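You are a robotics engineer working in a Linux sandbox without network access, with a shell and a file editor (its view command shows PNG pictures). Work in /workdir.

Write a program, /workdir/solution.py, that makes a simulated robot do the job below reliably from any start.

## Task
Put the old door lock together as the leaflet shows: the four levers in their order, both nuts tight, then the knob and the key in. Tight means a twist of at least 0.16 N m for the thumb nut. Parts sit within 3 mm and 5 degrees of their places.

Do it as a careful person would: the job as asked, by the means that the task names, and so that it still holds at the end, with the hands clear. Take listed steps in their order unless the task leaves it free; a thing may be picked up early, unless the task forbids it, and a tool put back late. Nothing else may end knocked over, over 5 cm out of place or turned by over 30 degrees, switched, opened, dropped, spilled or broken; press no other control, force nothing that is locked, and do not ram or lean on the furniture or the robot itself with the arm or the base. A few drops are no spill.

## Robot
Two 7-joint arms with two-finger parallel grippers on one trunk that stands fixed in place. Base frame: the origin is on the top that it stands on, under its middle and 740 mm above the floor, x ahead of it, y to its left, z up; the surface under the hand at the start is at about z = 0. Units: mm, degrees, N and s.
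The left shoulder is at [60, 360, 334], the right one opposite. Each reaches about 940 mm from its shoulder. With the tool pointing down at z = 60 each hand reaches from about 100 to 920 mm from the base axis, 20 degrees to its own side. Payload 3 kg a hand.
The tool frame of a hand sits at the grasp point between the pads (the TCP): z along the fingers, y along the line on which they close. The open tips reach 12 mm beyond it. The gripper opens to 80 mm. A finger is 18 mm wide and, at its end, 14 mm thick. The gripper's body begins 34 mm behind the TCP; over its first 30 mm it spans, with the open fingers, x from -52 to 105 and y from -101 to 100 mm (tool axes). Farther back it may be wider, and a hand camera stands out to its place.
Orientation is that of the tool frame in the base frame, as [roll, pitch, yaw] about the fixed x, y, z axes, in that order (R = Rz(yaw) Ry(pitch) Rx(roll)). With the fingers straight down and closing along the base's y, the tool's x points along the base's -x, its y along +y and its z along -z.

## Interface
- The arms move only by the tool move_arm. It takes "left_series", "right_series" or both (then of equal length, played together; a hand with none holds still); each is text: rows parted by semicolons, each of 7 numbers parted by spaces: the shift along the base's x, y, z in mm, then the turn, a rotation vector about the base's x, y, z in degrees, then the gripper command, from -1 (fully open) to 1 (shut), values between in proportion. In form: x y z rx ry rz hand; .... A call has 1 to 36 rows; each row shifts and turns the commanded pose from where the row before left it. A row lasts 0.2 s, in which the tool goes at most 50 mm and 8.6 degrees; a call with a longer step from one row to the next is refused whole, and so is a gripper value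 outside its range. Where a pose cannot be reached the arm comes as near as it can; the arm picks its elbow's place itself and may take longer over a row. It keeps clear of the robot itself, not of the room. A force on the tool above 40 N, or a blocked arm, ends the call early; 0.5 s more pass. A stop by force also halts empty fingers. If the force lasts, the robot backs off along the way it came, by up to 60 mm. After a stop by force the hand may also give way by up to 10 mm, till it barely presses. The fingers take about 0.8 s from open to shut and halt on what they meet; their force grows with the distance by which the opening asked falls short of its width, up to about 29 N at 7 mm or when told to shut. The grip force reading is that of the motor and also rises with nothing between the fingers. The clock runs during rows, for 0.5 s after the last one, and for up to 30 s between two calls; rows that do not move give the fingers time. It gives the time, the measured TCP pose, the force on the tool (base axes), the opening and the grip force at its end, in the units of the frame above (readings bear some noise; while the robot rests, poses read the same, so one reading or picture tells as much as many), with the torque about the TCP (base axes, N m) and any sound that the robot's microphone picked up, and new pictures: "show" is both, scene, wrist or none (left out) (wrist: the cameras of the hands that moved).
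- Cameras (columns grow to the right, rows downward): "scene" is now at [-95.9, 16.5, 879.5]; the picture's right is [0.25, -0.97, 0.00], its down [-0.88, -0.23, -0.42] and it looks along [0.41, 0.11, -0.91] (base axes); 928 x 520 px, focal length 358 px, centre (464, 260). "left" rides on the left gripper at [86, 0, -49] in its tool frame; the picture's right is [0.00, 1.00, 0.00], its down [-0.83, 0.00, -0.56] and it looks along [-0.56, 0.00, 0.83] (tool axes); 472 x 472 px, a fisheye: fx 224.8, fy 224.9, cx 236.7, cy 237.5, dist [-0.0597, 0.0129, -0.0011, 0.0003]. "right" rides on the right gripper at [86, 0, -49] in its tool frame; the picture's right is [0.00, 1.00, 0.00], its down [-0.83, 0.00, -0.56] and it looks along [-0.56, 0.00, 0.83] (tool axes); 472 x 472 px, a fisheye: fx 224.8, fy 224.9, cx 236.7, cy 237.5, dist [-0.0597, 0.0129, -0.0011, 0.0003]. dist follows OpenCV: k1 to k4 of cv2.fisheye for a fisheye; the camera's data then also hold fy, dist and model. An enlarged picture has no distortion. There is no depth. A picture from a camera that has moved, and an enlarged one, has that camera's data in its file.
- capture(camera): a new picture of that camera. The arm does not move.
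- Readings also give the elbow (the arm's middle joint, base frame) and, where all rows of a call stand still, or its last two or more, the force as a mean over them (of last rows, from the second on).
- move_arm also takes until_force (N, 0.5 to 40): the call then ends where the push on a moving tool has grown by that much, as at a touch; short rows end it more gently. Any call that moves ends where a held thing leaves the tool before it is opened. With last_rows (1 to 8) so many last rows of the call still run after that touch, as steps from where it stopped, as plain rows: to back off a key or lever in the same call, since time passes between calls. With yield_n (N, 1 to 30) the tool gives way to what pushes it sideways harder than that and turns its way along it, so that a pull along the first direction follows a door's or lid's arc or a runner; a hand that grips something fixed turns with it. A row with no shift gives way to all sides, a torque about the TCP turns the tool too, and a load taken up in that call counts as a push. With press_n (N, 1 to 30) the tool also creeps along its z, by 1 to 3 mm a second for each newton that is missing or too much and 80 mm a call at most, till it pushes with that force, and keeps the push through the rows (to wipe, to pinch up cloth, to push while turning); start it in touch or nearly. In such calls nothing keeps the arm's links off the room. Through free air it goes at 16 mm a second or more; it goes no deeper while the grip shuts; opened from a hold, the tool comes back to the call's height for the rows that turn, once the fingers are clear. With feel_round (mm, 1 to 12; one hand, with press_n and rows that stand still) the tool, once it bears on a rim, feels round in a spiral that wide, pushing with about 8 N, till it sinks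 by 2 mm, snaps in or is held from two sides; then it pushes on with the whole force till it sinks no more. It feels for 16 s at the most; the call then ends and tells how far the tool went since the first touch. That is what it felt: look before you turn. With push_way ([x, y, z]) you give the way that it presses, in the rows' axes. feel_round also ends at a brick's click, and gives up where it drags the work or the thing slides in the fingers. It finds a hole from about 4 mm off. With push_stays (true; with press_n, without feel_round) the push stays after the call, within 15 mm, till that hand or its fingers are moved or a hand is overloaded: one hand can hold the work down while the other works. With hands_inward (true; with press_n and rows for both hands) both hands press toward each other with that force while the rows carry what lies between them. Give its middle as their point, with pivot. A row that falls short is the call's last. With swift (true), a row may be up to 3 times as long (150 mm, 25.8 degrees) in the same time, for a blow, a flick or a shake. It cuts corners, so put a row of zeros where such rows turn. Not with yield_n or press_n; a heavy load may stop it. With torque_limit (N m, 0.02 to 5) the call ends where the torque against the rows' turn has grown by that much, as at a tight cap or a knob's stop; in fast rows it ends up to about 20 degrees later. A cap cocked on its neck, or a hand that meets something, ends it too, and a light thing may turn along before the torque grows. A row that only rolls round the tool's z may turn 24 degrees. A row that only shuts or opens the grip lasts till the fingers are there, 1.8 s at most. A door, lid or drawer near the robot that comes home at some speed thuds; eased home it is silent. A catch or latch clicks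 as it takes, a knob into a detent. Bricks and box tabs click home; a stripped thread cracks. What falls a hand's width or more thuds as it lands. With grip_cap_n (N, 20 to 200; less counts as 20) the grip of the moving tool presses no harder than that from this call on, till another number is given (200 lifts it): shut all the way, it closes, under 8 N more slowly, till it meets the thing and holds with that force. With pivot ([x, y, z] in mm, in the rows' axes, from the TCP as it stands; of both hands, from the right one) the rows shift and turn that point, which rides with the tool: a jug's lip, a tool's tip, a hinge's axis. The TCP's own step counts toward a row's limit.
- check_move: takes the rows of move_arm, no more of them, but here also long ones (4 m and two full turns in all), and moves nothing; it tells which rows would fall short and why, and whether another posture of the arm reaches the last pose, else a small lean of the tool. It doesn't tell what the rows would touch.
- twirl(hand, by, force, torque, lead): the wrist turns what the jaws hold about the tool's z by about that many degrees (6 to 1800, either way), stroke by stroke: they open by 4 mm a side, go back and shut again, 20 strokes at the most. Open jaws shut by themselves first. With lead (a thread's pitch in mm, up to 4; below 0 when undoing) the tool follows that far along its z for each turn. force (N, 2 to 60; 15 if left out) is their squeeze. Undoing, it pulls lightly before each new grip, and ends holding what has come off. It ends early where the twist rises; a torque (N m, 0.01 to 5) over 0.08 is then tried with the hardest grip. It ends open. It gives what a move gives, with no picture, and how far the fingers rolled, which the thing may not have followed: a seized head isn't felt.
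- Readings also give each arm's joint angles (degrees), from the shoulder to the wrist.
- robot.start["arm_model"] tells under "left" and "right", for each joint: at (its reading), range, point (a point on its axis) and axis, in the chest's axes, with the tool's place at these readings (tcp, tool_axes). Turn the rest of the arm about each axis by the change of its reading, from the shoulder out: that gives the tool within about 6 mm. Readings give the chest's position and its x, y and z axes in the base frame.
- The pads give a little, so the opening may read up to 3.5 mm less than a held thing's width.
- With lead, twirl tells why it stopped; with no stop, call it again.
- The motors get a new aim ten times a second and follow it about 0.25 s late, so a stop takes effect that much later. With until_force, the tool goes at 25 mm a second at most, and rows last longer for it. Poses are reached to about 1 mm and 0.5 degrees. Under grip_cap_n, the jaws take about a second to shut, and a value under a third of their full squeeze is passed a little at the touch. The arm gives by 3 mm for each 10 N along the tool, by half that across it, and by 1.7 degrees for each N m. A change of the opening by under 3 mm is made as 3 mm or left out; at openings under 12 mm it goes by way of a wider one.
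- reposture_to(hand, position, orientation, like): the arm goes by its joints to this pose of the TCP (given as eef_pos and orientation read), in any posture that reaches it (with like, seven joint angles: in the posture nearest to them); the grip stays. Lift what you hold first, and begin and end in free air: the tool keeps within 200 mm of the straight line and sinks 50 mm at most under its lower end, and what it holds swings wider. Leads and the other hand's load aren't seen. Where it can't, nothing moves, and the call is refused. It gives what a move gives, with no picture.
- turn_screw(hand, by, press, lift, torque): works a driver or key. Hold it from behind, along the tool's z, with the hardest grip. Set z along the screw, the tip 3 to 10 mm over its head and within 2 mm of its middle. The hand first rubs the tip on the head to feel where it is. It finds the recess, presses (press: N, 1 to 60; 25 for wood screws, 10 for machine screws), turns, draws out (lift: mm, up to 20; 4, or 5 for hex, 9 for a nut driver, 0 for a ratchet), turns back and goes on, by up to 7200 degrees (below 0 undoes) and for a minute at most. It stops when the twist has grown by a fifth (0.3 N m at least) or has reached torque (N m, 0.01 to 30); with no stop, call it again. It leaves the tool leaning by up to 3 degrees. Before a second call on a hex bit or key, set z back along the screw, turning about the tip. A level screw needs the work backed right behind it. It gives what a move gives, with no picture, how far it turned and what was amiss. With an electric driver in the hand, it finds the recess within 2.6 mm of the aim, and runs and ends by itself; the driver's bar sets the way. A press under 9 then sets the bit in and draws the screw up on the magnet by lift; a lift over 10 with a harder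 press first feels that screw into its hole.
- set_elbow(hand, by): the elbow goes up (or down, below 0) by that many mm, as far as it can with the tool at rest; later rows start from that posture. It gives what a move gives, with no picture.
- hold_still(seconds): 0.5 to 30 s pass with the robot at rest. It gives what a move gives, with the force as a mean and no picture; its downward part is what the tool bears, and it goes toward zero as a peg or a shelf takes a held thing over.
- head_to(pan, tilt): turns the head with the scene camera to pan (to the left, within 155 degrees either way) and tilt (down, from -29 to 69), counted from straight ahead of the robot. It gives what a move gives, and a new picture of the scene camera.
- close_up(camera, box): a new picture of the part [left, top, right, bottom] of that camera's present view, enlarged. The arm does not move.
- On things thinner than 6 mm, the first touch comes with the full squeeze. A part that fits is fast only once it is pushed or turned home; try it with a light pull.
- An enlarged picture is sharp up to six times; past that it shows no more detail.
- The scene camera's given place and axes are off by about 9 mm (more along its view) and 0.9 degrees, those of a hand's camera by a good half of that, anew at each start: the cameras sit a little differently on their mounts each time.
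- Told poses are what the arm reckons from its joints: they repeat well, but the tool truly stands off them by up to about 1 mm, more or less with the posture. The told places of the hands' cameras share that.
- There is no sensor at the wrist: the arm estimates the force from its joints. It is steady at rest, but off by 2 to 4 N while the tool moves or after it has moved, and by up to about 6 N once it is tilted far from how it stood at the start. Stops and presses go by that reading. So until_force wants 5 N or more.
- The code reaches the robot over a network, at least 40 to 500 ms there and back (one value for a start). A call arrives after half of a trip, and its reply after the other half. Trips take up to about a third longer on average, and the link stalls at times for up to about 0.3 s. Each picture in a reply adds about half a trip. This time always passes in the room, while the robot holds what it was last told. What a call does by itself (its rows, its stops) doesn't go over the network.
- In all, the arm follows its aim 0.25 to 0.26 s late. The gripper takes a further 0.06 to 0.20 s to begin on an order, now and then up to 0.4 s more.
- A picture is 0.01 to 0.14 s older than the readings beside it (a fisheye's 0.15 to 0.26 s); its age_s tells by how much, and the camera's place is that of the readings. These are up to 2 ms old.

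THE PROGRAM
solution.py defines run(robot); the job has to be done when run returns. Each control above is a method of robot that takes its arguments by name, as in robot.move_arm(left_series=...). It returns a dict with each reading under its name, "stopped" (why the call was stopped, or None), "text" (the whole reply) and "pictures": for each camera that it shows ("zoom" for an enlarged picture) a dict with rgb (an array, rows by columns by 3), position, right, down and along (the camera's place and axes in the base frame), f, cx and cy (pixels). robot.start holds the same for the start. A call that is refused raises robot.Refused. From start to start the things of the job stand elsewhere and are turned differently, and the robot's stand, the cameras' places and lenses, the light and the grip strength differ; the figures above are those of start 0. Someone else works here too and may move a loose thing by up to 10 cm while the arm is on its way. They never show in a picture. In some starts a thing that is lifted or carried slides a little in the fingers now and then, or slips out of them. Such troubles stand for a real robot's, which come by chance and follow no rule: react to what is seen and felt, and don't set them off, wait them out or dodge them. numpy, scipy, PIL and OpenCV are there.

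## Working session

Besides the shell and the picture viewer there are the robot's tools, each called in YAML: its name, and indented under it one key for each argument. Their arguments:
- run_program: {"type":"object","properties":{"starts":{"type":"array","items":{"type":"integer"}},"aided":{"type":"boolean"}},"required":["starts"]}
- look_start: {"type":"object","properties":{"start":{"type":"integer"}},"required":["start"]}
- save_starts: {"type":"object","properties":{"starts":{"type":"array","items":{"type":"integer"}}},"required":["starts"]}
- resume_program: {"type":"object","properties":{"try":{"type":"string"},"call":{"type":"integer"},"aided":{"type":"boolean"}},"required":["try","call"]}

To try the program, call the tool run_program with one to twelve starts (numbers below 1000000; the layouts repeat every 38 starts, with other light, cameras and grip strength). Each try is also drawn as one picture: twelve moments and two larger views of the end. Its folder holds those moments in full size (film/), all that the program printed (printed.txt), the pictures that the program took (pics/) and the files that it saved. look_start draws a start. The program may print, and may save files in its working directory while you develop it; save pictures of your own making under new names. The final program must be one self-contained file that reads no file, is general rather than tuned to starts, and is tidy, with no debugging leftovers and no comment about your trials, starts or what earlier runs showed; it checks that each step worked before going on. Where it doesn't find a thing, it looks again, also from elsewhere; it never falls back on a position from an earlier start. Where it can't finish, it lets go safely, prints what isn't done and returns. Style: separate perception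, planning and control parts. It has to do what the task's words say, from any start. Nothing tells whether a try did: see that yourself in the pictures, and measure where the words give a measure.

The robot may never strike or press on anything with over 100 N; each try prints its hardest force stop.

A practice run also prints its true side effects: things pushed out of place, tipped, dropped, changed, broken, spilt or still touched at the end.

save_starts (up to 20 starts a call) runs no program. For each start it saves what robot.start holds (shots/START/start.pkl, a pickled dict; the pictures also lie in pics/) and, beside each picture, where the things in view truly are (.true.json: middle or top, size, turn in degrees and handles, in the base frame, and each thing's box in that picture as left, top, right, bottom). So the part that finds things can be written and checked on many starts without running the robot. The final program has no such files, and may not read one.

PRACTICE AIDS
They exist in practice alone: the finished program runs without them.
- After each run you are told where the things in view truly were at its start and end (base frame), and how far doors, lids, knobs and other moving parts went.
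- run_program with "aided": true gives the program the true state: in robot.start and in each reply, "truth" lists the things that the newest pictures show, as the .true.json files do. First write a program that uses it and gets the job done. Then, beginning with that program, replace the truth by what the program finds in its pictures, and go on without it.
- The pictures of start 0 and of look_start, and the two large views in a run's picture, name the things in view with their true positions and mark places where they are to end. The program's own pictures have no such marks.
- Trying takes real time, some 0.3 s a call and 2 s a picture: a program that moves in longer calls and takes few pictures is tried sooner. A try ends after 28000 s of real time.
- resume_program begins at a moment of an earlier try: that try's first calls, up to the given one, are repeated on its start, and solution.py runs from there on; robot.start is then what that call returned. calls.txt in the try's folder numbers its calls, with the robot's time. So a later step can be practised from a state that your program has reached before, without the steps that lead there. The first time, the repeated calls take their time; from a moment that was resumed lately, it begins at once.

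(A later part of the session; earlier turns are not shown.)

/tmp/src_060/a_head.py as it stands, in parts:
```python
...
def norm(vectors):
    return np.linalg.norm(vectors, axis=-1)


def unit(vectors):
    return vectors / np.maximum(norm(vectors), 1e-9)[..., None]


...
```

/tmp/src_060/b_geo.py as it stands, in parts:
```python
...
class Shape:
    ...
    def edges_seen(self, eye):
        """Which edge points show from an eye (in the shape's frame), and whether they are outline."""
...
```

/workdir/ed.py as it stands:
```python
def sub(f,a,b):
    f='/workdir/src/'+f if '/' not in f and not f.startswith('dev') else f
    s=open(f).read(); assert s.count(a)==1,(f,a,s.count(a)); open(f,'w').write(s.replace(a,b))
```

```bash
cd /workdir; for s in 44 59; do echo == $s; awk '/===== latch/{f=1} f' runs/060_start$s/log.txt | grep -v "^ *[~^]" | cut -c1-200 | head -48; done
```

```text
== 44
[418 v147 918s] ===== latch (461 MB)
[418 v147 918s] sits? latch [-208.97  453.62  -11.46    2.99   -5.83 -156.42]
[418 v147 919s] plan latch table left <49.6 0.0 15.0 | 180.0 -30.0 180.0> 7.54 9.76 [-69.93  14.88  -5.43 163.8   40.17  36.38  -2.21] [-31.94  44.1    8.74 101.22  12.55  60.48  27.02]
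[424 v148 927s] track latch 0.91 [ 0.23  0.01  0.51 -0.06  0.66 -0.1 ]
[425 v148 929s] approach 22 False [ 0.8   0.43 -0.15  0.04 -0.13  0.08]
[426 v149 930s] track latch 0.84 [ 0.01  0.09  0.35  0.16 -0.13  0.06]
[429 v149 932s] approach 0 False [-0.5  -0.23  0.02 -0.11  0.    0.12]
[430 v149 933s] gap 7.60 7.50
[432 v150 935s] track latch 0.73 [ 0.    0.4   0.1  -0.14  0.02  0.14]
[432 v150 936s] then table <49.2 0.0 15.0 | -179.9 -29.9 179.8> <566.5 502.0 5.0 | 0.0 0.0 60.0>
[435 v151 942s] place 13 158
[435 v151 943s] then table <49.2 0.0 15.0 | -179.9 -29.9 179.8> <428.0 563.5 5.0 | 0.0 0.0 30.0>
[438 v152 947s] place 12 158
[439 v153 948s] track latch 0.67 [-0.3  -0.13 -2.1   1.3  -2.56 -0.07]
[439 v153 949s] track latch 0.53 [-1.54 -0.8  -3.66  3.19 -5.08  0.08]
[439 v153 949s] TROUBLE index -1 is out of bounds for axis 0 with size 0 Traceback (most recent call last):
  File "solution.py", line 2471, in persist
    if action(step):
  File "solution.py", line 2490, in advance
    hand = self.move(thing, step)
  File "solution.py", line 2560, in move
    elif self.handler.lay_down(plan.hold):
  File "solution.py", line 2356, in lay_down
    self.lookout.regard(hand)
  File "solution.py", line 2203, in regard
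    pose = self.scene.track(thing, views, self.body.tool(hand), (2, 0.5, 2, 1, 6, 2), ((2, 0, 2, 0, 5, 3), 0.6),
                            ((8, 0, 8, 0, 20, 10), 1.6), ((16, 0, 16, 0, 70, 0), 4.0))
  File "solution.py", line 1280, in track
    score, pose = best_fit(thing.shape, thing.pose, views, others, frame, slack, steps, blur)
  File "solution.py", line 1047, in best_fit
    ratings = sum(rough_ratings(shape, poses, view, blur) for view in views)
  File "solution.py", line 1047, in <genexpr>
    ratings = sum(rough_ratings(shape, poses, view, blur) for view in views)
  File "solution.py", line 858, in rough_ratings
    seen, skin = samples_seen(shape, tuple(np.round(eyes[aspects == aspect].mean(0) / grain) * grain))
  File "solution.py", line 839, in samples_seen
    return seen[np.searchsorted(lengths, (np.arange(48) + 0.5) / 48 * lengths[-1])], thinned(shape.skin_seen(eye), 32)
IndexError: index -1 is out of bounds for axis 0 with size 0

[444 v154 955s] place 12 158
[445 v155 956s] track latch 0.67 [-0.31 -0.1  -2.14  1.35 -2.56 -0.09]
[445 v155 956s] track latch 0.53 [-1.55 -0.79 -3.68  3.3  -5.06  0.06]
[445 v155 956s] STOPPED index -1 is out of bounds for axis 0 with size 0 Traceback (most recent call last):
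  File "solution.py", line 2471, in persist
    if action(step):
  File "solution.py", line 2490, in advance
    hand = self.move(thing, step)
  File "solution.py", line 2560, in move
== 59
[730 v266 2042s] ===== latch (493 MB)
[736 v268 2054s] candidate latch 0.43 <577.9 427.0 6.3 | -12.8 -3.8 50.6>
[740 v270 2073s] refine latch 0.68 <581.0 426.5 8.2 | -90.6 2.0 49.5> [0.68 0.68 0.65 0.51 0.51 0.46]
[740 v270 2073s] flat? 0.57 0.74 <581.1 426.8 7.7 | -90.0 0.0 49.1>
[740 v270 2073s] sits? latch [ 202.59  513.31  -10.25 -104.42   40.6   104.37]
[740 v270 2079s] plan latch hand left <50.0 -9.5 3.8 | 90.0 0.0 180.0> 2.11 2.11 [-12.77  35.2    1.51 121.54   2.07  24.45  36.07] [  13.95    5.74    6.43  138.77   78.87  110.37 -164.5 ]
[743 v271 2090s] track latch 0.91 [ 0.52 -0.01  0.04 -0.47  1.4  -0.06]
[744 v271 2092s] approach 22 False [ 0.86  0.64 -0.25  0.1   0.04  0.03]
[745 v272 2093s] track latch 0.85 [ 0.1  -0.18  0.02  0.3  -0.09  0.02]
[747 v272 2095s] approach 0 False [ 0.22 -0.05 -0.26 -0.2   0.13  0.01]
[748 v272 2096s] gap 7.20 7.50
[750 v273 2098s] track latch 0.64 [ 0.01  0.09 -0.13  0.33  0.09 -0.1 ]
[750 v273 2098s] track latch 0.64 [ 0.01  0.09 -0.13  0.33  0.09 -0.1 ]
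[750 v273 2098s] TROUBLE index -1 is out of bounds for axis 0 with size 0 Traceback (most recent call last):
  File "solution.py", line 2471, in persist
    if action(step):
  File "solution.py", line 2490, in advance
    hand = self.move(thing, step)
  File "solution.py", line 2550, in move
    self.handler.lift(hand)
  File "solution.py", line 2326, in lift
    self.lookout.regard(hand)
  File "solution.py", line 2203, in regard
    pose = self.scene.track(thing, views, self.body.tool(hand), (2, 0.5, 2, 1, 6, 2), ((2, 0, 2, 0, 5, 3), 0.6),
                            ((8, 0, 8, 0, 20, 10), 1.6), ((16, 0, 16, 0, 70, 0), 4.0))
  File "solution.py", line 1280, in track
    score, pose = best_fit(thing.shape, thing.pose, views, others, frame, slack, steps, blur)
  File "solution.py", line 1047, in best_fit
    ratings = sum(rough_ratings(shape, poses, view, blur) for view in views)
  File "solution.py", line 1047, in <genexpr>
    ratings = sum(rough_ratings(shape, poses, view, blur) for view in views)
  File "solution.py", line 858, in rough_ratings
    seen, skin = samples_seen(shape, tuple(np.round(eyes[aspects == aspect].mean(0) / grain) * grain))
  File "solution.py", line 839, in samples_seen
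    return seen[np.searchsorted(lengths, (np.arange(48) + 0.5) / 48 * lengths[-1])], thinned(shape.skin_seen(eye), 32)
IndexError: index -1 is out of bounds for axis 0 with size 0

[755 v274 2105s] place 4 147
[756 v275 2106s] track latch 0.65 [ 0.38  0.14  0.5  -0.28  0.43  0.  ]
[756 v275 2106s] track latch 0.65 [ 0.38  0.14  0.5  -0.28  0.43  0.  ]
[756 v275 2106s] STOPPED index -1 is out of bounds for axis 0 with size 0 Traceback (most recent call last):
  File "solution.py", line 2471, in persist
    if action(step):
  File "solution.py", line 2490, in advance
    hand = self.move(thing, step)
  File "solution.py", line 2550, in move
    self.handler.lift(hand)
  File "solution.py", line 2326, in lift
```

```bash
cd /workdir && grep -n "def samples_seen" -B3 -A45 src/d_see.py
```

```text
230-
231-
232-@functools.lru_cache(maxsize=4096)
233:def samples_seen(shape, offset):
234-    """48 edge points and a few points on the faces that show from an eye so far off the shape's middle."""
235-    eye = shape.middle + offset
236-    seen, _ = shape.edges_seen(eye)
237-    lengths = np.cumsum(shape.shares[seen] * norm(np.cross(unit(shape.points[seen] - eye), shape.tangents[seen])))
238-    return seen[np.searchsorted(lengths, (np.arange(48) + 0.5) / 48 * lengths[-1])], thinned(shape.skin_seen(eye), 32)
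239-
240-
241-def rough_ratings(shape, poses, view, blur):
242-    """A quick rating of many poses, which forgives `blur` mm."""
243-    if len(poses) > 6000:
244-        return np.concatenate([rough_ratings(shape, half, view, blur) for half in np.array_split(poses, 2)])
245-    middles = carry(poses, shape.middle)
246-    pixels, depth = view.project(middles)
247-    ratings = np.zeros((len(poses), 2))
248-    within = np.flatnonzero(view.inside(pixels))
249-    if not len(within):
250-        return ratings[:, 0]
251-    maps = view.edges_within(max(1, round(blur * view.focal / np.median(depth[within]))))
252-    eyes = np.einsum('nji,nj->ni', poses[within, :3, :3], view.eye - middles[within])
253-    aspects = np.round(3 * unit(eyes)).astype(int) @ [1, 8, 64]
254-    grain = 2 ** np.round(np.log2(np.median(depth[within]) / 4))
255-    for aspect in np.unique(aspects):
256-        group = within[aspects == aspect]
257-        seen, skin = samples_seen(shape, tuple(np.round(eyes[aspects == aspect].mean(0) / grain) * grain))
258-        points = np.concatenate([shape.points[seen], shape.points[seen] + shape.tangents[seen], shape.skin[skin]])
259-        on_edge, ahead, on_skin = np.split(view.project(carry(poses[group], points))[0], [48, 96], axis=1)
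260-        run = ahead - on_edge
261-        layers = np.round(np.arctan2(run[..., 1], run[..., 0]) / np.pi * view.DIRECTIONS).astype(int) % view.DIRECTIONS
262-        ratings[group, 0] = np.where(view.inside(on_edge), view.look_up(maps, on_edge, layers), 0.3).mean(1)
263-        for material in set(shape.skin_materials[skin]):
264-            spots = on_skin[:, shape.skin_materials[skin] == material]
265-            alike = np.where(view.inside(spots), view.look_up(view.colours[material], spots), 0.5)
266-            ratings[group, 1] += alike.sum(1) / len(skin)
267-    return merit(*ratings.T)
268-
269-
270-def belief(shape, pose, views, others):
271-    """How well the views from the two best places bear out a pose; one that shows little of it counts less."""
272-    scores = {}
273-    for view in views:
274-        score, shown = support(shape, pose, view, others)
275-        if shown > 0.25:
276-            place = tuple(np.round(view.tool[:3, 3]))
277-            scores[place] = max(scores.get(place, 0), score * soft_step(shown, -0.2, 0.6))
278-    return np.mean(sorted(scores.values())[-2:]) if scores else 0.0
```

```bash
cd /workdir && nproc; free -g | head -2; sed -n 1,231p src/d_see.py
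```

```text
2
               total        used        free      shared  buff/cache   available
Mem:               3           0           3           0           0           3
# ---------------------------------------------------------------------------------------------
# Perception
# ---------------------------------------------------------------------------------------------

class Camera:
    """A hand's fisheye camera, with the correction that its told place needs."""
    WIDEST = 1.25

    def __init__(self, hand, picture, tool):
        self.hand = hand
        self.told = inverse(tool) @ posed(picture['position'], [picture[axis] for axis in ('right', 'down', 'along')])
        self.correction = np.eye(4)
        self.matrix = np.array([[picture['f'], 0, picture['cx']], [0, picture['fy'], picture['cy']], [0, 0, 1.0]])
        self.bend = np.array(picture['dist'], float)

    @property
    def mount(self):
        return self.told @ self.correction

    def box(self, tool, points, margin):
        """The part of the fisheye picture whose enlargement shows the points and a margin round them."""
        seen = carry(inverse(tool @ self.mount), points)
        depth = np.maximum(seen[:, 2:], 20)
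        low, high = ((seen[:, :2] - margin) / depth).min(0), ((seen[:, :2] + margin) / depth).max(0)
        low, high = np.clip([low, high], -self.WIDEST, self.WIDEST)
        half = max((high - low).max() / 2, 0.16)
        middle = np.clip((low + high) / 2, half - self.WIDEST, self.WIDEST - half)
        wanted = np.concatenate([middle - half, middle + half])

        def miss(box):
            corners = cv2.fisheye.undistortPoints(rectangle(*box[[0, 2, 1, 3]])[None], self.matrix, self.bend)[0]
            return np.concatenate([corners.min(0), corners.max(0)]) - wanted

        first = cv2.fisheye.distortPoints(wanted.reshape(1, 2, 2), self.matrix, self.bend).ravel()
        return [int(round(value)) for value in least_squares(miss, first).x]


def tints(rgb, blur):
    """How bright, how yellow and how ruddy each pixel is."""
    red, green, blue = np.moveaxis(np.log(cv2.GaussianBlur(rgb.astype(np.float32), (0, 0), blur) + 4), -1, 0)
    return green, green - blue, red - green - 0.3 * (green - blue)


def likeness(rgb):
    """For each material, how much each pixel looks like it, from 0 to 255."""
    bright, yellow, ruddy = tints(rgb, 0.7)
    grey, golden, copper = 1 - soft_step(yellow, 0.17, 0.3), soft_step(yellow, 0.48, 0.68), soft_step(ruddy, 0.22, 0.35)
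    wood = (1 - grey) * (1 - golden) * (1 - copper)
    light = bright - np.median(bright[wood > 0.5] if np.mean(wood > 0.5) > 0.05 else bright)
    maps = {'brass': golden * (1 - copper), 'copper': copper, 'wood': wood, 'paper': grey,
            'steel': grey * soft_step(light, -0.75, -0.45), 'white': grey * soft_step(light, -0.45, -0.15),
            'black': grey * soft_step(light, -0.3, -0.6), 'hole': soft_step(light, -0.6, -1.0),
            'iron': soft_step(yellow, 0.22, 0.08) * soft_step(light, 0.1, -0.2),
            'mirror': np.maximum(grey, 0.6 * (1 - copper))}
    return {material: (255 * alike).astype(np.uint8) for material, alike in maps.items()}


class View:
    """An enlarged picture, with the pose and the opening of the gripper that took it.

    The camera's place is reckoned from the tool's, which is told more exactly."""
    DIRECTIONS = 8

    def __init__(self, picture, camera, tool, opening):
        self.camera, self.tool, self.blinds = camera, tool, [(gripper_shape(round(opening)), tool)]
        self.focal = picture['f']
        self.centre = np.array([picture['cx'], picture['cy']]) - 0.5
        self.rgb = np.asarray(picture['rgb'])
        self.size = np.array(self.rgb.shape[1::-1])
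        self.lab = cv2.GaussianBlur(cv2.cvtColor(self.rgb.astype(np.float32) / 255, cv2.COLOR_RGB2Lab), (0, 0), 0.8)
        self.faint = 0.6 + np.median(norm(np.diff(self.lab, axis=0)))
        self._spread_edges = {}

    @property
    def pose(self):
        return self.tool @ self.camera.mount

    @property
    def eye(self):
        return self.pose[:3, 3]

    def project(self, points):
        """The pixels of points and their depths."""
        seen = carry(inverse(self.pose), points)
        depth = np.maximum(seen[..., 2], 1.0)
        return self.centre + self.focal * seen[..., :2] / depth[..., None], depth

    def inside(self, pixels):
        return np.all((pixels > 3) & (pixels < self.size - 4), -1)

    def shows(self, points, others):
        """Which points lie in the picture, hidden neither by the gripper nor by other things."""
        shown = self.inside(self.project(points)[0])
        for shape, pose in self.blinds + [(thing.shape, thing.pose) for thing in others]:
            local, eye = carry(inverse(pose), points), carry(inverse(pose), self.eye)
            near = shown & (norm(np.cross(unit(local - eye), shape.middle - eye)) < shape.radius)
            if near.any():
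                shown[near] = ~shape.hides(local[near], eye)
        return shown

    def open_pixels(self, others):
        """An image that is 255 where the picture shows the table's plane and nothing hides it."""
        pixels = lattice(np.arange(self.size[1] // 4), np.arange(self.size[0] // 4))[:, ::-1] * 4 + 1.5
        rays = raised((pixels - self.centre) / self.focal, 1) @ self.pose[:3, :3].T
        shown = self.shows(self.eye - rays * self.eye[2] / np.minimum(rays[:, 2:], -0.05), others)
        return cv2.resize(255 * shown.astype(np.uint8).reshape(self.size[::-1] // 4), tuple(self.size))

    def look_up(self, image, pixels, *layers):
        column, row = np.moveaxis(np.clip(np.round(pixels), 0, self.size - 1).astype(int), -1, 0)
        return image[(*layers, row, column)] / 255

    def colours(self):
        return likeness(self.rgb)

    def edges(self):
        """For each direction, how clearly an edge runs that way through each pixel."""
        down, right = np.gradient(self.lab, axis=(0, 1))
        difference, product = np.sum(right ** 2 - down ** 2, -1), np.sum(right * down, -1)
        power = np.hypot(difference, 2 * product)
        along = np.arctan2(2 * product, difference) / 2 + np.pi / 2
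        clear = 255 * power / (power + (1.6 * self.faint) ** 2)
        return [(clear * np.cos(along - k * np.pi / self.DIRECTIONS) ** 16).astype(np.uint8)
                for k in range(self.DIRECTIONS)]

    def edges_within(self, spread):
        """The same for edges that run within some pixels of each pixel. The last two answers are kept."""
        if spread not in self._spread_edges:
            disc = cv2.getStructuringElement(cv2.MORPH_ELLIPSE, (2 * spread + 1,) * 2)
            maps = np.array([cv2.blur(cv2.dilate(layer, disc), (spread | 1,) * 2) for layer in self.edges])
            self._spread_edges = dict([*self._spread_edges.items(), (spread, maps)][-2:])
        return self._spread_edges[spread]


Edges = namedtuple('Edges', 'points normals offsets weights shares pixel')


def shown_edges(view, shape, pose, others):
    seen, _ = shape.edges_seen(carry(inverse(pose), view.eye))
    return seen[view.shows(carry(pose, shape.points[seen]), others)]


def find_edges(view, shape, pose, seen, reach):
    """For the shape's edge points, how far along their normals (base frame) the picture's edges lie."""
    points, tangents = carry(pose, shape.points[seen]), shape.tangents[seen] @ pose[:3, :3].T
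    pixels, depth = view.project(points)
    normals = np.cross(unit(points - view.eye), tangents)
    shares, normals = shape.shares[seen] * norm(normals), unit(normals)
    along = unit(view.project(points + 0.1 * tangents)[0] - pixels)
    across = along[:, ::-1] * [-1, 1]
    scale = np.sum((view.project(points + 0.1 * normals)[0] - pixels) * across, 1) / 0.1
    scale = np.where(np.abs(scale) < 1e-3, 1e-3, scale)
    width = max(reach * np.median(np.abs(scale)), 2.0)
    steps = np.arange(-np.ceil(width) - 1.5, np.ceil(width) + 1.6, 0.5)
    profile = 0
    for aside in (-2, 0, 2):
        grid = ((pixels + aside * along)[:, None] + steps[:, None] * across[:, None]).astype(np.float32)
        profile += cv2.remap(view.lab, grid[..., 0], grid[..., 1], cv2.INTER_LINEAR,
                             borderMode=cv2.BORDER_REPLICATE) / 3
    slope, steps = norm(profile[:, 2:] - profile[:, :-2]), steps[2:-2]
    before, here, after = slope[:, :-2], slope[:, 1:-1], slope[:, 2:]
    appeal = (here > before) * (here >= after) * here / (here + 2 * view.faint) * np.exp(-(steps / width) ** 2)
    best = np.arange(len(seen)), appeal.argmax(1)
    before, here, after, found = before[best], here[best], after[best], appeal[best] > 0
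    offsets = steps[best[1]] + found * 0.25 * (before - after) / np.minimum(before - 2 * here + after, -1e-6)
    weights = found * here ** 2 / (here ** 2 + view.faint ** 2)
    return Edges(points, normals, offsets / scale, weights, shares, np.median(depth) / view.focal)


def fit(shape, pose, views, others, slack, reach, frame=None):
    """The pose near the given one in which the shape's edges lie on those of the views.

    slack tells how far it may have shifted along and turned about the axes of a frame (if none is
    given, those of the base at the shape's middle); reach is how far off its edges may lie."""
    if frame is None:
        frame = shift(*carry(pose, shape.middle))
    start, step = inverse(frame) @ pose, np.zeros(6)
    reaches = [*np.geomspace(max(reach, 0.6), 0.6, 3 + int(2 * np.log(1 + reach))), 0.5]
    for count, reach in enumerate(reaches):
        if count % 3 == 0:
            sights = [(view, shown_edges(view, shape, pose, others)) for view in views]
        moved = frame @ nudged(np.eye(4), step)
        stiffness = np.diag(1 / np.square(slack))
        pull = -stiffness @ step
        for view, seen in sights:
            if len(seen) > 5:
                edges = find_edges(view, shape, pose, seen, reach)
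                doubt = 0.1 + 0.3 * edges.pixel
                weights = edges.weights * edges.shares / (1 + (edges.offsets / (0.3 * reach + doubt / 2)) ** 2) ** 2
                weights *= min(1, 60 / edges.shares.sum()) / doubt ** 2
                torque = np.radians(np.cross(edges.points - moved[:3, 3], edges.normals))
                rates = np.hstack([edges.normals @ frame[:3, :3], torque @ frame[:3, :3]])
                stiffness += rates.T @ (rates * weights[:, None])
                pull += rates.T @ (edges.offsets * weights)
        step += np.linalg.solve(stiffness, pull)
        pose = frame @ nudged(np.eye(4), step) @ start
    return pose


def matches(edges):
    """For each edge point, how clearly the picture has an edge just there."""
    return edges.weights * np.exp(-(edges.offsets / (0.3 + edges.pixel)) ** 2)


def evidence(shape, pose, views, others):
    """How much of a shape's edges the views bear out, less what they speak against."""
    sights = [(view, shown_edges(view, shape, pose, others)) for view in views]
    found = [find_edges(view, shape, pose, seen, 0.6) for view, seen in sights if len(seen) > 5]
    return sum(edges.shares @ (matches(edges) - 0.45) for edges in found)


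def merit(edges, colours):
    return edges * (0.25 + 0.75 * colours)


def support(shape, pose, view, others):
    """How well a view bears out a pose, from 0 to 1, and which share of the shape it shows."""
    eye = carry(inverse(pose), view.eye)
    seen, skin = shown_edges(view, shape, pose, others), shape.skin_seen(eye)
    if len(seen) < 8 or not len(skin):
        return 0.0, 0.0
    edges = find_edges(view, shape, pose, seen, 0.6)
    points = carry(pose, shape.skin[skin])
    shown = view.shows(points, others)
    pixels, materials = view.project(points[shown])[0], shape.skin_materials[skin][shown]
    colours = sum(view.look_up(view.colours[material], pixels[materials == material]).sum()
                  for material in set(materials))
    return merit(np.average(matches(edges), weights=edges.shares), colours / max(shown.sum(), 1)), shown.mean()
```

```bash
cd /workdir && cat sm.sh; ./sm.sh 060_start59 | cut -c1-170 | head -70
```

```text
#!/bin/bash
# sm.sh RUN: troubles of every start of a run
for d in $(ls -d runs/$1_start* | sort -V); do echo "--- $d $(tail -1 $d/log.txt | cut -c1-30)"; grep -E 'TROUBLE|SLIP|Traceback|Error|in the way|\] felt|then (table|hand)' $d/log.txt | grep -v 'SLIP' | sed -E 's/ v([0-9]+) [0-9]+s\]/ v\1]/; s/ +/ /g; s/(then \w+).*/\1/; s/TROUBLE/!/' | cut -c1-${2:-90} | tr '\n' ';' | cut -c1-${3:-900}; echo; donels: cannot access 'runs/060_start59_start*': No such file or directory
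```

```bash
cd /workdir && ./sm.sh 060 90 2600; sed -n 279,535p src/d_see.py
```

```text
--- runs/060_start44 [455 v158 974s] ===== end (495
[139 v58] ! the dead bolt slipped out of the fingers ;[165 v64] ! the dead bolt slipped out of the fingers ;[432 v150] then table;[435 v151] then table;[439 v153] ! index -1 is out of bounds for axis 0 with size 0 Traceback (most recent call ;IndexError: index -1 is out of bounds for axis 0 with size 0;[445 v155] STOPPED index -1 is out of bounds for axis 0 with size 0 Traceback (most recent;IndexError: index -1 is out of bounds for axis 0 with size 0;Traceback (most recent call last):;IndexError: index -1 is out of bounds for axis 0 with size 0;[455 v158] Traceback (most recent call last):;IndexError: index -1 is out of bounds for axis 0 with size 0;

--- runs/060_start47 [716 v243 2268s] ===== end (49
[200 v75] then table;[509 v175] ! the left arm would not be clear of everything there ;[553 v200] then table;

--- runs/060_start50 [564 v185 2285s] ===== end (45

--- runs/060_start53 [606 v205 2478s] ===== end (49
[381 v141] then table;[466 v162] felt [-1.21 -0.47 6.01 0.16 -0.26 -0.1 ] [0.1, -0.6, 2.1];

--- runs/060_start56 [655 v229 2434s] ===== end (61
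[249 v107] felt [ 0.55 0.33 3.3 0.15 -0.1 -0.26] [0.3, 1.4, 0.3];[367 v142] then table;[373 v144] ! the latch slipped out of the fingers ;[509 v187] then table;

--- runs/060_start59 [762 v277 2112s] ===== end (49
[191 v87] in the way latch;[200 v90] then table;[201 v90] ! the latch slipped out of the fingers ;[329 v130] felt [ 0.59 2.43 1.58 -0.42 -0.62 0.69] [-0.8, -1.5, 0.1];[343 v134] ! the follower slipped out of the fingers ;[365 v141] then table;[366 v141] ! the follower slipped out of the fingers ;[392 v148] then table;[415 v155] then table;[465 v181] ! the follower slipped out of the fingers ;[488 v188] then table;[519 v195] then table;[542 v202] then table;[569 v208] ! the follower slipped out of the fingers ;[612 v233] then table;[633 v239] ! the follower slipped out of the fingers ;[658 v246] then table;[686 v253] then table;[750 v273] ! index -1 is out of bounds for axis 0 with size 0 Traceback (most recent call ;IndexError: index -1 is out of bounds for axis 0 with size 0;[756 v275] STOPPED index -1 is out of bounds for axis 0 with size 0 Traceback (most recent;IndexError: index -1 is out of bounds for axis 0 with size 0;Traceback (most recent call last):;IndexError: index -1 is out of bounds for axis 0 with size 0;[762 v277] Traceback (most recent call last):;IndexError: index -1 is out of bounds for axis 0 with size 0;



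def sunk_into(shape, pose, others):
    """Whether a shape in this pose would be deep in the table or in other things."""
    points = carry(pose, thinned(shape.skin - 1.2 * shape.skin_normals, 60))
    inside = points[:, 2] < -4
    for thing in others:
        inside |= thing.shape.distance(carry(inverse(thing.pose), points)) < -0.5
    return inside.mean() > 0.2


def variants(pose, frame, steps):
    """The pose after each of some steps (shift and turn) that are given in a frame."""
    return frame @ shift(*steps[:, :3].T) @ spin(steps[:, 3:]) @ inverse(frame) @ pose


def distinct(shape, poses, ratings, count, apart):
    """The best rated poses, leaving out those that lie close to a better one."""
    order = np.argsort(-ratings)[:3000]
    marks = carry(poses[order], thinned(shape.corners, 8))
    chosen, left = [], np.arange(len(order))
    while len(left) and len(chosen) < count:
        chosen.append(order[left[0]])
        left = left[norm(marks[left] - marks[left[0]]).max(1) > apart]
    return chosen


def telling_points(shape, rest):
    """A few points on top of a lying shape whose colours set it off from wood, the most telling first."""
    skin = shape.skin_seen(carry(inverse(rest), 1000 * Z))
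    skin = skin[shape.skin_materials[skin] != 'wood']
    if not len(skin):
        return []
    points, materials = carry(rest, shape.skin[skin]), shape.skin_materials[skin]
    main = 'brass' if np.mean(materials == 'brass') > 0.2 else max(set(materials), key=list(materials).count)
    chosen = [np.argmin(norm(points - points[materials == main].mean(0)) + 1000 * (materials != main))]
    middles = 0.85 * points + 0.15 * points.mean(0)
    while len(chosen) < 7:
        chosen.append(norm(points[:, None] - points[chosen]).min(1).argmax())
    chosen[1:] = [norm(points - middles[k]).argmin() for k in chosen[1:]]
    return [(points[k], materials[k]) for k in chosen]


def guesses(kind, view, others, area, rests, step):
    """Poses within an area (x0, x1, y0, y1) in which the view shows the kind's colours."""
    cells = lattice(np.arange(*area[:2], step), np.arange(*area[2:], step), [0])
    angles = np.linspace(0, kind.period, int(np.radians(kind.period) * kind.shape.radius / step) + 1, endpoint=False)
    turns = np.array([yaw(angle) for angle in angles])
    found, likelihoods = [], []
    for rest in rests:
        marks = telling_points(kind.shape, rest) or [(carry(rest, kind.shape.middle), 'wood')]
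        anchor, material = marks[0]
        pixels = view.project(cells + anchor * Z)[0]
        spots = cells[view.inside(pixels) & (view.look_up(view.colours[material], pixels) > 0.65)]
        spots = spots[view.shows(spots + (anchor[2] + 2) * Z, others)]
        turned = turns if np.allclose(rest[2, 2], 1) else np.concatenate(
            [yaw(angle) @ turns for angle in range(0, 360, kind.period)])
        turned = turned @ shift(*-anchor[:2]) @ rest
        likely = np.zeros((len(spots), len(turned)))
        for point, material in marks:
            pixels = view.project(spots[:, None] + carry(turned @ inverse(rest), point))[0]
            likely += np.where(view.inside(pixels), view.look_up(view.colours[material], pixels), 0.5) / len(marks)
        spot, turn = np.nonzero(likely > 0.5)
        best = np.argsort(-likely[spot, turn])[:40000]
        poses = turned[turn[best]]
        poses[:, :3, 3] += spots[spot[best]]
        found.append(poses)
        likelihoods.append(likely[spot[best], turn[best]])
    return np.concatenate(found)[np.argsort(-np.concatenate(likelihoods))[:40000]]


def polished(kind, pose, view, views, others, step):
    """The poses that a guess from one view leads to, when it is made to fit that view and then all views."""
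    shape = kind.shape
    fine = np.linspace(-0.8, 0.8, 5) * step
    poses = variants(pose, shift(*carry(pose, shape.middle)),
                     lattice(fine, fine, [0], [0], [0], np.degrees(fine / shape.radius)))
    pose = poses[rough_ratings(shape, poses, view, step / 3).argmax()]
    if kind.loose:
        sight = unit(view.eye - carry(pose, shape.middle))
        poses = np.array([shift(*sight * by) @ pose for by in np.arange(-20, 36, 1.5) / max(sight[2], 0.5)])
        poses = poses[carry(poses, shape.corners)[..., 2].min(1) > -3]
        pose = poses[sum(rough_ratings(shape, poses, other, step / 3) for other in views).argmax()]
    poses = [pose]
    if kind.leans:
        frame = shift(*carry(pose, shape.middle)) @ yaw(heading(pose))
        tilted = np.concatenate([shift(*sight * by) @ variants(pose, frame, lattice(
            [0], [0], [0], range(-30, 31, 10), range(-20, 21, 4), [0])) for by in range(-12, 13, 3)])
        poses.append(tilted[sum(rough_ratings(shape, tilted, other, step / 3) for other in views).argmax()])
    return [fit(shape, pose, views, others, kind.slack, step) for pose in poses]


def search(kind, views, others, area, rests, count=5):
    """The poses that a thing of this kind most likely has, as (belief, pose)."""
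    step = np.clip(kind.shape.radius / 13, 2.5, 12)
    poses, ratings, sources = [], [], []
    for view in views:
        guessed = guesses(kind, view, others, area, shift(z=kind.height) @ np.array(rests), step)
        rated = rough_ratings(kind.shape, guessed, view, 0.6 * step)
        for k in distinct(kind.shape, guessed, rated, 2 * count, 3 * step):
            if not sunk_into(kind.shape, guessed[k], others):
                poses.append(guessed[k])
                ratings.append(rated[k])
                sources.append(view)
    found = []
    for k in distinct(kind.shape, np.array(poses), np.array(ratings), count, 2 * step) if poses else ():
        near = [view for view in views
                if view is sources[k] or view.inside(view.project(carry(poses[k], kind.shape.middle))[0])]
        found += [(belief(kind.shape, pose, near, others), pose)
                  for pose in polished(kind, poses[k], sources[k], near, others, step)
                  if not sunk_into(kind.shape, pose, others)]
    return found


class Relief:
    """How high the table and the things on it reach round an area."""
    CELL = 3.0

    def __init__(self, things, area):
        self.corner = np.array(area[::2]) - 100.0
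        self.size = ((np.array(area[1::2]) + 100 - self.corner) / self.CELL).astype(int)
        heights = np.zeros(self.size, np.float32)
        for thing in things:
            points = carry(thing.pose, thing.shape.cloud)
            points = points[points[:, 2] < 70]
            np.maximum.at(heights, self._cells(points), points[:, 2])
        self.most, self.least = cv2.dilate(heights, np.ones((5, 5))), cv2.erode(heights, np.ones((5, 5)))

    def _cells(self, points):
        cells = np.clip((points[..., :2] - self.corner) // self.CELL, 0, self.size - 1).astype(int)
        return tuple(np.moveaxis(cells, -1, 0))

    def misfit(self, shape, poses):
        """How far a shape in each pose would float, or be sunk in."""
        points = carry(poses, np.concatenate([thinned(shape.corners, 16), thinned(shape.cloud, 24)]))
        cells, heights = self._cells(points), points[..., 2]
        return np.maximum((heights - self.most[cells]).min(1), (self.least[cells] - heights).max(1)).clip(0)


def search_fallen(kind, views, others, area):
    """The same for a thing that may lie any way up, on or against anything."""
    shape, relief, random = kind.shape, Relief(others, area), np.random.default_rng(0)
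    step, seeds = np.clip(shape.radius / 10, 3, 7), []
    for view, height in itertools.product(views, np.arange(0, relief.most.max() + 6, 12)):
        for rests in np.array_split(kind.tumbles, len(kind.tumbles) // 12 + 1):
            poses = guesses(kind, view, others, area, shift(z=height) @ rests, step)
            poses = poses[relief.misfit(shape, poses) < 7][:12000]
            seeds.append(poses[distinct(shape, poses, rough_ratings(shape, poses, view, 0.7 * step), 40, 2 * step)])
    poses = np.concatenate(seeds) if seeds else []
    for count, spread in ((1200, 1.0), (400, 0.8), (200, 0.6), (100, 0.4), (50, 0.3), (25, 0.2)) if len(poses) else ():
        def rated(poses):
            ratings = np.sort([rough_ratings(shape, poses, view, 0.7 * step * spread) for view in views], 0)
            return ratings[-2:].mean(0) - 0.02 * relief.misfit(shape, poses)

        poses = poses[distinct(shape, poses, rated(poses), count, 2 * step * spread)]
        steps = random.normal(size=(24000 // count, 6)) * spread * [step, step, 5, 10, 10, 10]
        steps[0] = 0
        tried = np.array([variants(pose, shift(*carry(pose, shape.middle)), steps) for pose in poses])
        poses = tried[np.arange(len(poses)), rated(tried.reshape(-1, 4, 4)).reshape(len(poses), -1).argmax(1)]
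    fits = [fit(shape, pose, views, others, kind.slack, 2) for pose in poses[:14]]
    return [(belief(shape, pose, views, others) - 0.02 * relief.misfit(shape, pose[None])[0], pose)
            for pose in fits if not sunk_into(shape, pose, others)]


def best_fit(shape, pose, views, others, frame, slack, steps, blur):
    """The best of fits that start from the pose itself and from its most promising variants."""
    poses = variants(pose, frame, steps)
    ratings = sum(rough_ratings(shape, poses, view, blur) for view in views)
    starts = [(pose, 1.0, 1.04)] + [(poses[k], 1.5 * blur, 1.0) for k in distinct(shape, poses, ratings, 2, 2 * blur)]
    fits = [(fit(shape, start, views, others, slack, reach, frame), favour) for start, reach, favour in starts]
    return max(((favour * belief(shape, pose, views, others), pose) for pose, favour in fits), key=lambda item: item[0])


def table_extent(views, others):
    """The rectangle (x0, x1, y0, y1) round the table top: where the views show the tint of the wood ahead."""
    xs, ys = np.arange(-200, 1000, 10), np.arange(-1000, 1001, 10)
    cells = lattice(xs, ys, [0])
    ahead = np.all(np.abs(cells[:, :2] - [300, 0]) < [200, 400], 1)
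    alike, seen = np.zeros((2, len(cells)))
    for view in views:
        pixels, shown = view.project(cells)[0], view.shows(cells, others)
        tint = 255 * view.look_up(np.dstack(tints(view.rgb, 2)[1:]), pixels)
        sample = shown & ahead & (view.look_up(view.colours['wood'], pixels) > 0.5)
        if sample.sum() > 300:
            alike += shown & (norm(tint - np.median(tint[sample], 0)) < 0.11)
            seen += shown
    gain = ((alike - 0.25 * seen) / np.maximum(seen, 1)).reshape(len(xs), len(ys))

    def best_run(values):
        sums = np.concatenate([[0], np.cumsum(values)])
        return slice(*np.unravel_index(np.triu(sums - sums[:, None]).argmax(), (len(sums),) * 2))

    columns = best_run(gain[(xs > 100) & (xs < 500)].sum(0))
    rows = best_run(gain[:, columns].sum(1))
    return (*xs[rows][[0, -1]], *ys[columns][[0, -1]])


def find_leaflet(views, area, others):
    """The leaflet's pose, by where paper borders on wood along its front sheet; and how clearly it does."""
    foot = [(x, 0, 0, -1) for x in np.linspace(-195, 195, 12)]
    sides = [(side * 210, up, side, 0) for side in (1, -1) for up in np.linspace(20, 130, 6)]
    border = np.array(foot + sides)
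    pose, ranges = yaw(-90), [np.arange(*area[:2], 20), np.arange(*area[2:], 20), range(-40, 41, 5)]
    for gap in (16, 7, 3):
        poses = np.array([yaw(angle) @ shift(*-pose[:3, 3]) @ pose for angle in ranges[2]])
        places = pose[:3, 3] + lattice(*ranges[:2], [0])
        contrast, seen = np.zeros((2, len(places), len(poses), len(border)), np.float32)
        for view in views:
            paper, wood = view.colours['paper'], view.colours['wood']
            shown = view.open_pixels(others)
            for k, turned in enumerate(poses):
                inner, outer = (view.project(places[:, None] + carry(turned @ LEAFLET_FACE, raised(
                    border[:, :2] + side * gap * border[:, 2:], 0)))[0] for side in (-1, 1))
                both = view.look_up(shown, inner) * view.look_up(shown, outer)
                contrast[:, k] += both * view.look_up(paper, inner) * view.look_up(wood, outer)
                seen[:, k] += both
        ratings = (contrast / (seen + 0.3)).mean(-1)
        place, turn = np.unravel_index(ratings.argmax(), ratings.shape)
        pose = shift(*places[place]) @ poses[turn]
        ranges = [np.linspace(-1.5, 1.5, 9) * gap] * 2 + [np.linspace(-0.4, 0.4, 9) * gap]
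    return min(2 * ratings.max(), 1), pose


def find_pads(view):
    """Where a view shows its own hand's shut pads, in the camera's frame; or None."""
    view.blinds, span = [], np.linspace(-5, 5, 11)
    score, pose = best_fit(SHUT_PADS, view.tool, [view], [], view.tool, (3, 3, 3, 0.3, 0.3, 0.3),
                           lattice(span, span, span, [0], [0], [0]), 0.8)
    log('pads', score, step_between(np.eye(4), inverse(view.tool) @ pose))  #dev
    return carry(inverse(view.pose), pose[:3, 3]) if score > 0.55 else None


def calibrate(cameras, sightings, pose, pads):
    """Corrects the cameras' mounts so that their sightings (view, pose) of a level thing agree,
    and so that each sees its hand's pads where they are."""
    relative = [(view, inverse(view.pose) @ seen) for view, seen in sightings]

    def unpack(values):
        thing, *mounts = values.reshape(-1, 6)
        return nudged(pose, thing), {camera: nudged(np.eye(4), mount) for camera, mount in zip(cameras, mounts)}

    def misfit(values):
        thing, corrections = unpack(values)
        mounts = {camera: camera.told @ correction for camera, correction in corrections.items()}
        misses = [step_between(thing, view.tool @ mounts[view.camera] @ seen) / [0.3, 0.3, 0.4, 0.15, 0.2, 0.12]
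                  for view, seen in relative]
        misses += [carry(mounts[camera], seen) / [0.3, 0.08, 0.3]
                   for camera, seen in zip(cameras, pads) if seen is not None]
        slack = [30, 30, 0.3, 0.1, 0.1, 5] + [6, 6, 6, 0.7, 0.7, 0.7] * len(cameras)
        return np.concatenate([*misses, values / slack])

    pose, corrections = unpack(least_squares(misfit, np.zeros(6 + 6 * len(cameras)), loss='soft_l1').x)
    for camera, correction in corrections.items():
        camera.correction = correction
    return pose
```

```bash
cd /workdir && python3 - <<'EOF'
from ed import sub
sub('d_see.py','''    seen, _ = shape.edges_seen(eye)
    lengths = np.cumsum(shape.shares[seen] * norm(np.cross(unit(shape.points[seen] - eye), shape.tangents[seen])))
''','''    seen, _ = shape.edges_seen(eye)
    if not len(seen):
        return seen, seen
    lengths = np.cumsum(shape.shares[seen] * norm(np.cross(unit(shape.points[seen] - eye), shape.tangents[seen])))
''')
sub('d_see.py','''        points = np.concatenate([shape.points[seen], shape.points[seen] + shape.tangents[seen], shape.skin[skin]])
''','''        if not len(seen):
            continue
        points = np.concatenate([shape.points[seen], shape.points[seen] + shape.tangents[seen], shape.skin[skin]])
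''')
EOF
SKIP='approach|settled|stopped|candidate|place|flat' ./lc.sh 060_start59 335 730 165 | head -120
```

```text
[337 v133] track follower 0.95 [0.18 0.21 0. 0. -0. -0.43]
[339 v134] track follower 0.93 [0.25 0.19 0. -0. 0. -0.24]
[342 v134] gap 15.60 18.10
[343 v134] TROUBLE the follower slipped out of the fingers 
[353 v138] refine follower 0.76 <341.5 401.9 9.1 | 93.4 -78.7 149.8> [0.76 0.76
[353 v138] sits? follower [-2.39 550.1 -17.24 -91.32 12.32 -29.7 ]
[353 v138] plan follower table left <7.6 1.6 11.8 | 180 -60 -168> 5.64 8.93
[358 v139] track follower 0.73 [-0.4 -0.28 -0.05 0.3 -0.12 0.24]
[360 v140] track follower 0.90 [0.01 0.2 0.25 0.78 -0.44 0.39]
[363 v140] gap 42.90 44
[365 v141] track follower 0.94 [0.13 0.41 0.66 0.75 -0.32 -0.09]
[365 v141] then table <6.9 1.5 11.5 | 179.8 -59.2 -167.9> <252.3 98.7 7.3 | -0 -15 -30>
[366 v141] TROUBLE the follower slipped out of the fingers 
[377 v145] refine follower 0.71 <338.8 332.9 17.6 | 146.9 -49.8 99.6> [0.71 0.71
[377 v145] chosen <338.7 332.9 17.6 | -146.8 49.7 -80.4> 110.59 109.79
[377 v145] sits? follower [-5.39 479.35 -14.07 -125.86 6.56 -32.05]
[377 v145] plan follower hand right <-6.2 -1.3 0.9 | -0 45 12> 9.75 9.75
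[384 v146] track follower 0.52 [1.93 0.54 -0.35 -0.36 1.2 0.74]
[386 v147] track follower 0.72 [-1.42 0.47 0.04 -0.23 0.68 2.31]
[390 v147] gap 42.90 44
[392 v148] track follower 0.68 [0.91 1.45 -1.42 0.01 -0.08 -4.71]
[392 v148] track follower 0.66 [1.62 2.38 -2.05 -0.15 -0.6 -6.32]
[392 v148] track follower 0.72 [0.72 1.12 -1.24 -0.23 -0.3 -5.54]
[392 v148] then table <-6.2 -1.8 -1 | -6.5 43.7 4.7> <250 100 25.3 | 180 0 -120>
[393 v148] REFUSED reposture_to was refused: it found no way there; nothing moved {'hand': 'right', 'position': [340.4781721219131, 337.3963994723719, 208.3334682279
[396 v150] track follower 0.75 [0.16 -0.19 0.79 -0.58 -1.2 -1.69]
[399 v150] set down <249.1 99.7 20.3 | -179.8 0.1 -120.1>
[405 v152] refine follower 0.71 <249 99.8 20.4 | -179.9 0.5 -119.7> [0.71 0.64
[405 v152] sits? follower [-99.4 239.14 -16.06 47.4 173.45 0.04]
[405 v152] plan follower hand right <0 -0 6.5 | 0 0 -90> 0.06 0.06
[408 v153] track follower 0.75 [-0.33 0.16 -0. 0. 0. -0.29]
[410 v154] track follower 0.75 [-0.01 0.03 -0. 0. 0. 0.91]
[413 v154] gap 17.90 18.10
[415 v155] track follower 0.66 [0.2 -0.1 0.29 0.08 0.16 0.58]
[415 v155] track follower 0.66 [0.2 -0.1 0.29 0.08 0.16 0.58]
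[415 v155] track follower 0.66 [0.2 -0.1 0.29 0.08 0.16 0.58]
[415 v155] then table <0 0.2 6.8 | 0 0.2 -89.4> <250 100 25.3 | 180 0 150>
[419 v157] track follower 0.68 [-0.03 0.02 -0.01 -0. 0.06 0.05]
[419 v157] track follower 0.68 [-0.03 0.02 -0.01 -0. 0.06 0.05]
[419 v157] track follower 0.68 [-0.03 0.02 -0.01 -0. 0.06 0.05]
[422 v157] set down <250.8 99 20.5 | 179.9 -0.3 149.8>
[455 v179] refine follower 0.67 <250.4 98.4 20.2 | -179.6 0.2 -31.1> [0.67 0.67
[455 v179] sits? follower [-98.07 237.56 -16.06 156.59 88.46 -0.18]
[455 v179] plan follower hand right <0 -0 6.5 | 0 0 -90> 0.08 0.08
[458 v180] track follower 0.76 [0. -0.03 -0. -0. 0. -0.11]
[460 v181] track follower 0.73 [-0.24 -0.06 -0. 0. -0. 0.11]
[464 v181] gap 17.90 18.10
[465 v181] TROUBLE the follower slipped out of the fingers 
[475 v185] refine follower 0.64 <251 97.5 20.1 | -179.9 0.1 -27.4> [0.64 0.64
[475 v185] chosen <251 97.5 20.1 | 179.8 -0.1 152.6> 90.70 90.63
[475 v185] sits? follower [-97.58 236.66 -16.06 153.55 93.63 -0.17]
[475 v185] plan follower hand right <-0 0 6.5 | 0 0 90> 0.08 0.08
[479 v186] track follower 0.75 [-0.16 -0.2 -0. 0. -0. 0.51]
[481 v187] track follower 0.75 [-0.22 -0.16 -0. 0. -0. -0.1 ]
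[486 v187] gap 17.90 18.10
[488 v188] track follower 0.64 [-0.09 -0.22 -0.11 -0.1 -0.37 -1.3 ]
[488 v188] track follower 0.63 [-0.08 -0.17 -0.13 -0.22 -0.16 -0.03]
[488 v188] track follower 0.63 [-0.08 -0.17 -0.13 -0.22 -0.16 -0.03]
[488 v188] then table <-0 0.2 6.4 | 0.4 -0.1 88.7> <250 100 25.3 | 180 0 -120>
[495 v190] track follower 0.68 [-0.02 0.06 -0.06 -0.17 -0.02 -0.15]
[495 v190] track follower 0.68 [-0.02 0.06 -0.06 -0.17 -0.02 -0.15]
[495 v190] track follower 0.68 [-0.02 0.06 -0.06 -0.17 -0.02 -0.15]
[498 v190] set down <250.4 100.9 20.3 | 179.9 0 -120>
[504 v192] refine follower 0.74 <250.3 99.9 19.6 | -179.9 0.6 -120.2> [0.74 0.69
[504 v192] sits? follower [-98.48 238.92 -16.06 46.04 173.82 0.04]
[504 v192] plan follower hand right <0 -0 6.5 | 0 0 -90> 0.06 0.06
[507 v193] track follower 0.77 [0.1 -0.34 -0. 0. 0. 0.57]
[509 v194] track follower 0.72 [-0.21 0.47 -0. 0. 0. -0.65]
[517 v194] gap 17.90 18.10
[519 v195] track follower 0.66 [-0.31 0.22 1. -0.17 -0.52 0.08]
[519 v195] track follower 0.61 [0.15 -0.02 1.44 -0.37 -0.88 0.63]
[519 v195] track follower 0.37 [2.13 -1.25 2.86 -15.09 -26.68 -0.95]
[519 v195] then table <0 -0.4 7.5 | -0.1 -0.5 -89.9> <250 100 25.3 | 180 0 -30>
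[523 v197] track follower 0.67 [0.1 0.08 0.06 -0.46 0.13 -0.15]
[523 v197] track follower 0.67 [0.1 0.08 0.06 -0.46 0.13 -0.15]
[523 v197] track follower 0.67 [0.1 0.08 0.06 -0.46 0.13 -0.15]
[526 v197] set down <250.1 100.5 20.6 | 180 -0 -29.8>
[532 v199] refine follower 0.75 <250.3 100.7 20.2 | 179.9 0.2 -29.9> [0.75 0.68
[532 v199] chosen <250.3 100.7 20.2 | -180 -0.2 150.2> 94.67 93.79
[532 v199] sits? follower [-98.24 239.9 -16.06 155.59 90.2 -0.18]
[532 v199] plan follower hand right <-0 0 6.5 | 0 0 90> 0.05 0.05
[535 v200] track follower 0.74 [-0.02 -0.14 -0. -0. -0. 1.12]
[537 v201] track follower 0.73 [-0.2 -0.19 -0. 0. -0. -0.12]
[540 v201] gap 17.90 18.10
[542 v202] track follower 0.65 [-0.15 -0.25 0.39 -0.14 -0.15 -1.34]
[542 v202] track follower 0.63 [-0.13 -0.2 0.38 -0.4 0.14 -0.07]
[542 v202] track follower 0.63 [-0.13 -0.2 0.38 -0.4 0.14 -0.07]
[542 v202] then table <-0 0.3 6.9 | 0.2 0.1 88.7> <250 100 25.3 | 180 0 -90>
[547 v204] track follower 0.68 [-0.3 0.06 0.26 -0.02 -0.6 -0.21]
[547 v204] track follower 0.68 [-0.3 0.06 0.26 -0.02 -0.6 -0.21]
[547 v204] track follower 0.68 [-0.3 0.06 0.26 -0.02 -0.6 -0.21]
[549 v204] set down <250.1 100.7 20.8 | -179.8 0.1 -90>
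[555 v206] refine follower 0.70 <250 100.4 20.6 | -179.7 0.5 -90.4> [0.7 0.64
[555 v206] sits? follower [-98.5 239.64 -16.06 0.92 179.82 0.12]
[555 v206] plan follower hand right <0 -0 6.5 | 0 0 -90> 0.05 0.05
[558 v207] track follower 0.76 [-0.06 0.04 -0. 0. 0. -0.63]
[560 v208] track follower 0.74 [0.09 0.09 -0. 0. 0. 0.61]
[568 v208] gap 17.90 18.10
[569 v208] TROUBLE the follower slipped out of the fingers 
[602 v230] refine follower 0.65 <249.4 99.5 20.3 | 180 0 -89.5> [0.65 0.64
[602 v230] chosen <249.4 99.5 20.2 | 180 -0 90.6> 92.88 91.42
[602 v230] sits? follower [-99.08 238.65 -16.06 -1.01 179.82 0.12]
[602 v230] plan follower hand right <-0 0 6.5 | 0 0 90> 0.07 0.07
[605 v231] track follower 0.75 [-0.04 0.16 -0. 0. 0. -0.66]
[607 v232] track follower 0.74 [-0.13 0.07 -0. 0. 0. 0.46]
[610 v232] gap 17.90 18.10
[612 v233] track follower 0.62 [-0.31 0.03 1.1 -0.03 0.58 1.04]
[612 v233] track follower 0.63 [-0.3 0.04 1.25 -0.07 -0.69 0.81]
[612 v233] track follower 0.25 [-11.34 1.11 -5.43 1.23 -31.46 1.39]
[612 v233] then table <-0 0.3 7.7 | 0.1 -0.7 90.8> <250 100 25.3 | 180 0 150>
[615 v235] track follower 0.68 [0.01 -0.09 -0.06 -0.31 0.15 0.1 ]
[615 v235] track follower 0.68 [0.01 -0.09 -0.06 -0.31 0.15 0.1 ]
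[615 v235] track follower 0.68 [0.01 -0.09 -0.06 -0.31 0.15 0.1 ]
[618 v235] set down <250.1 100.1 20.8 | -179.8 0 150.2>
[624 v237] refine follower 0.69 <250.2 100 20.8 | -179.9 -0.5 150.2> [0.69 0.64
[624 v237] sits? follower [-98.43 239.47 -16.06 156.37 88.84 -0.18]
[624 v237] plan follower hand right <-0 0 6.5 | 0 0 90> 0.05 0.05
[627 v238] track follower 0.76 [-0.12 -0.22 -0. 0. -0. -0.17]
[629 v239] track follower 0.73 [-0.11 -0.22 -0. 0. -0. 0.04]
[632 v239] gap 17.90 18.10
```

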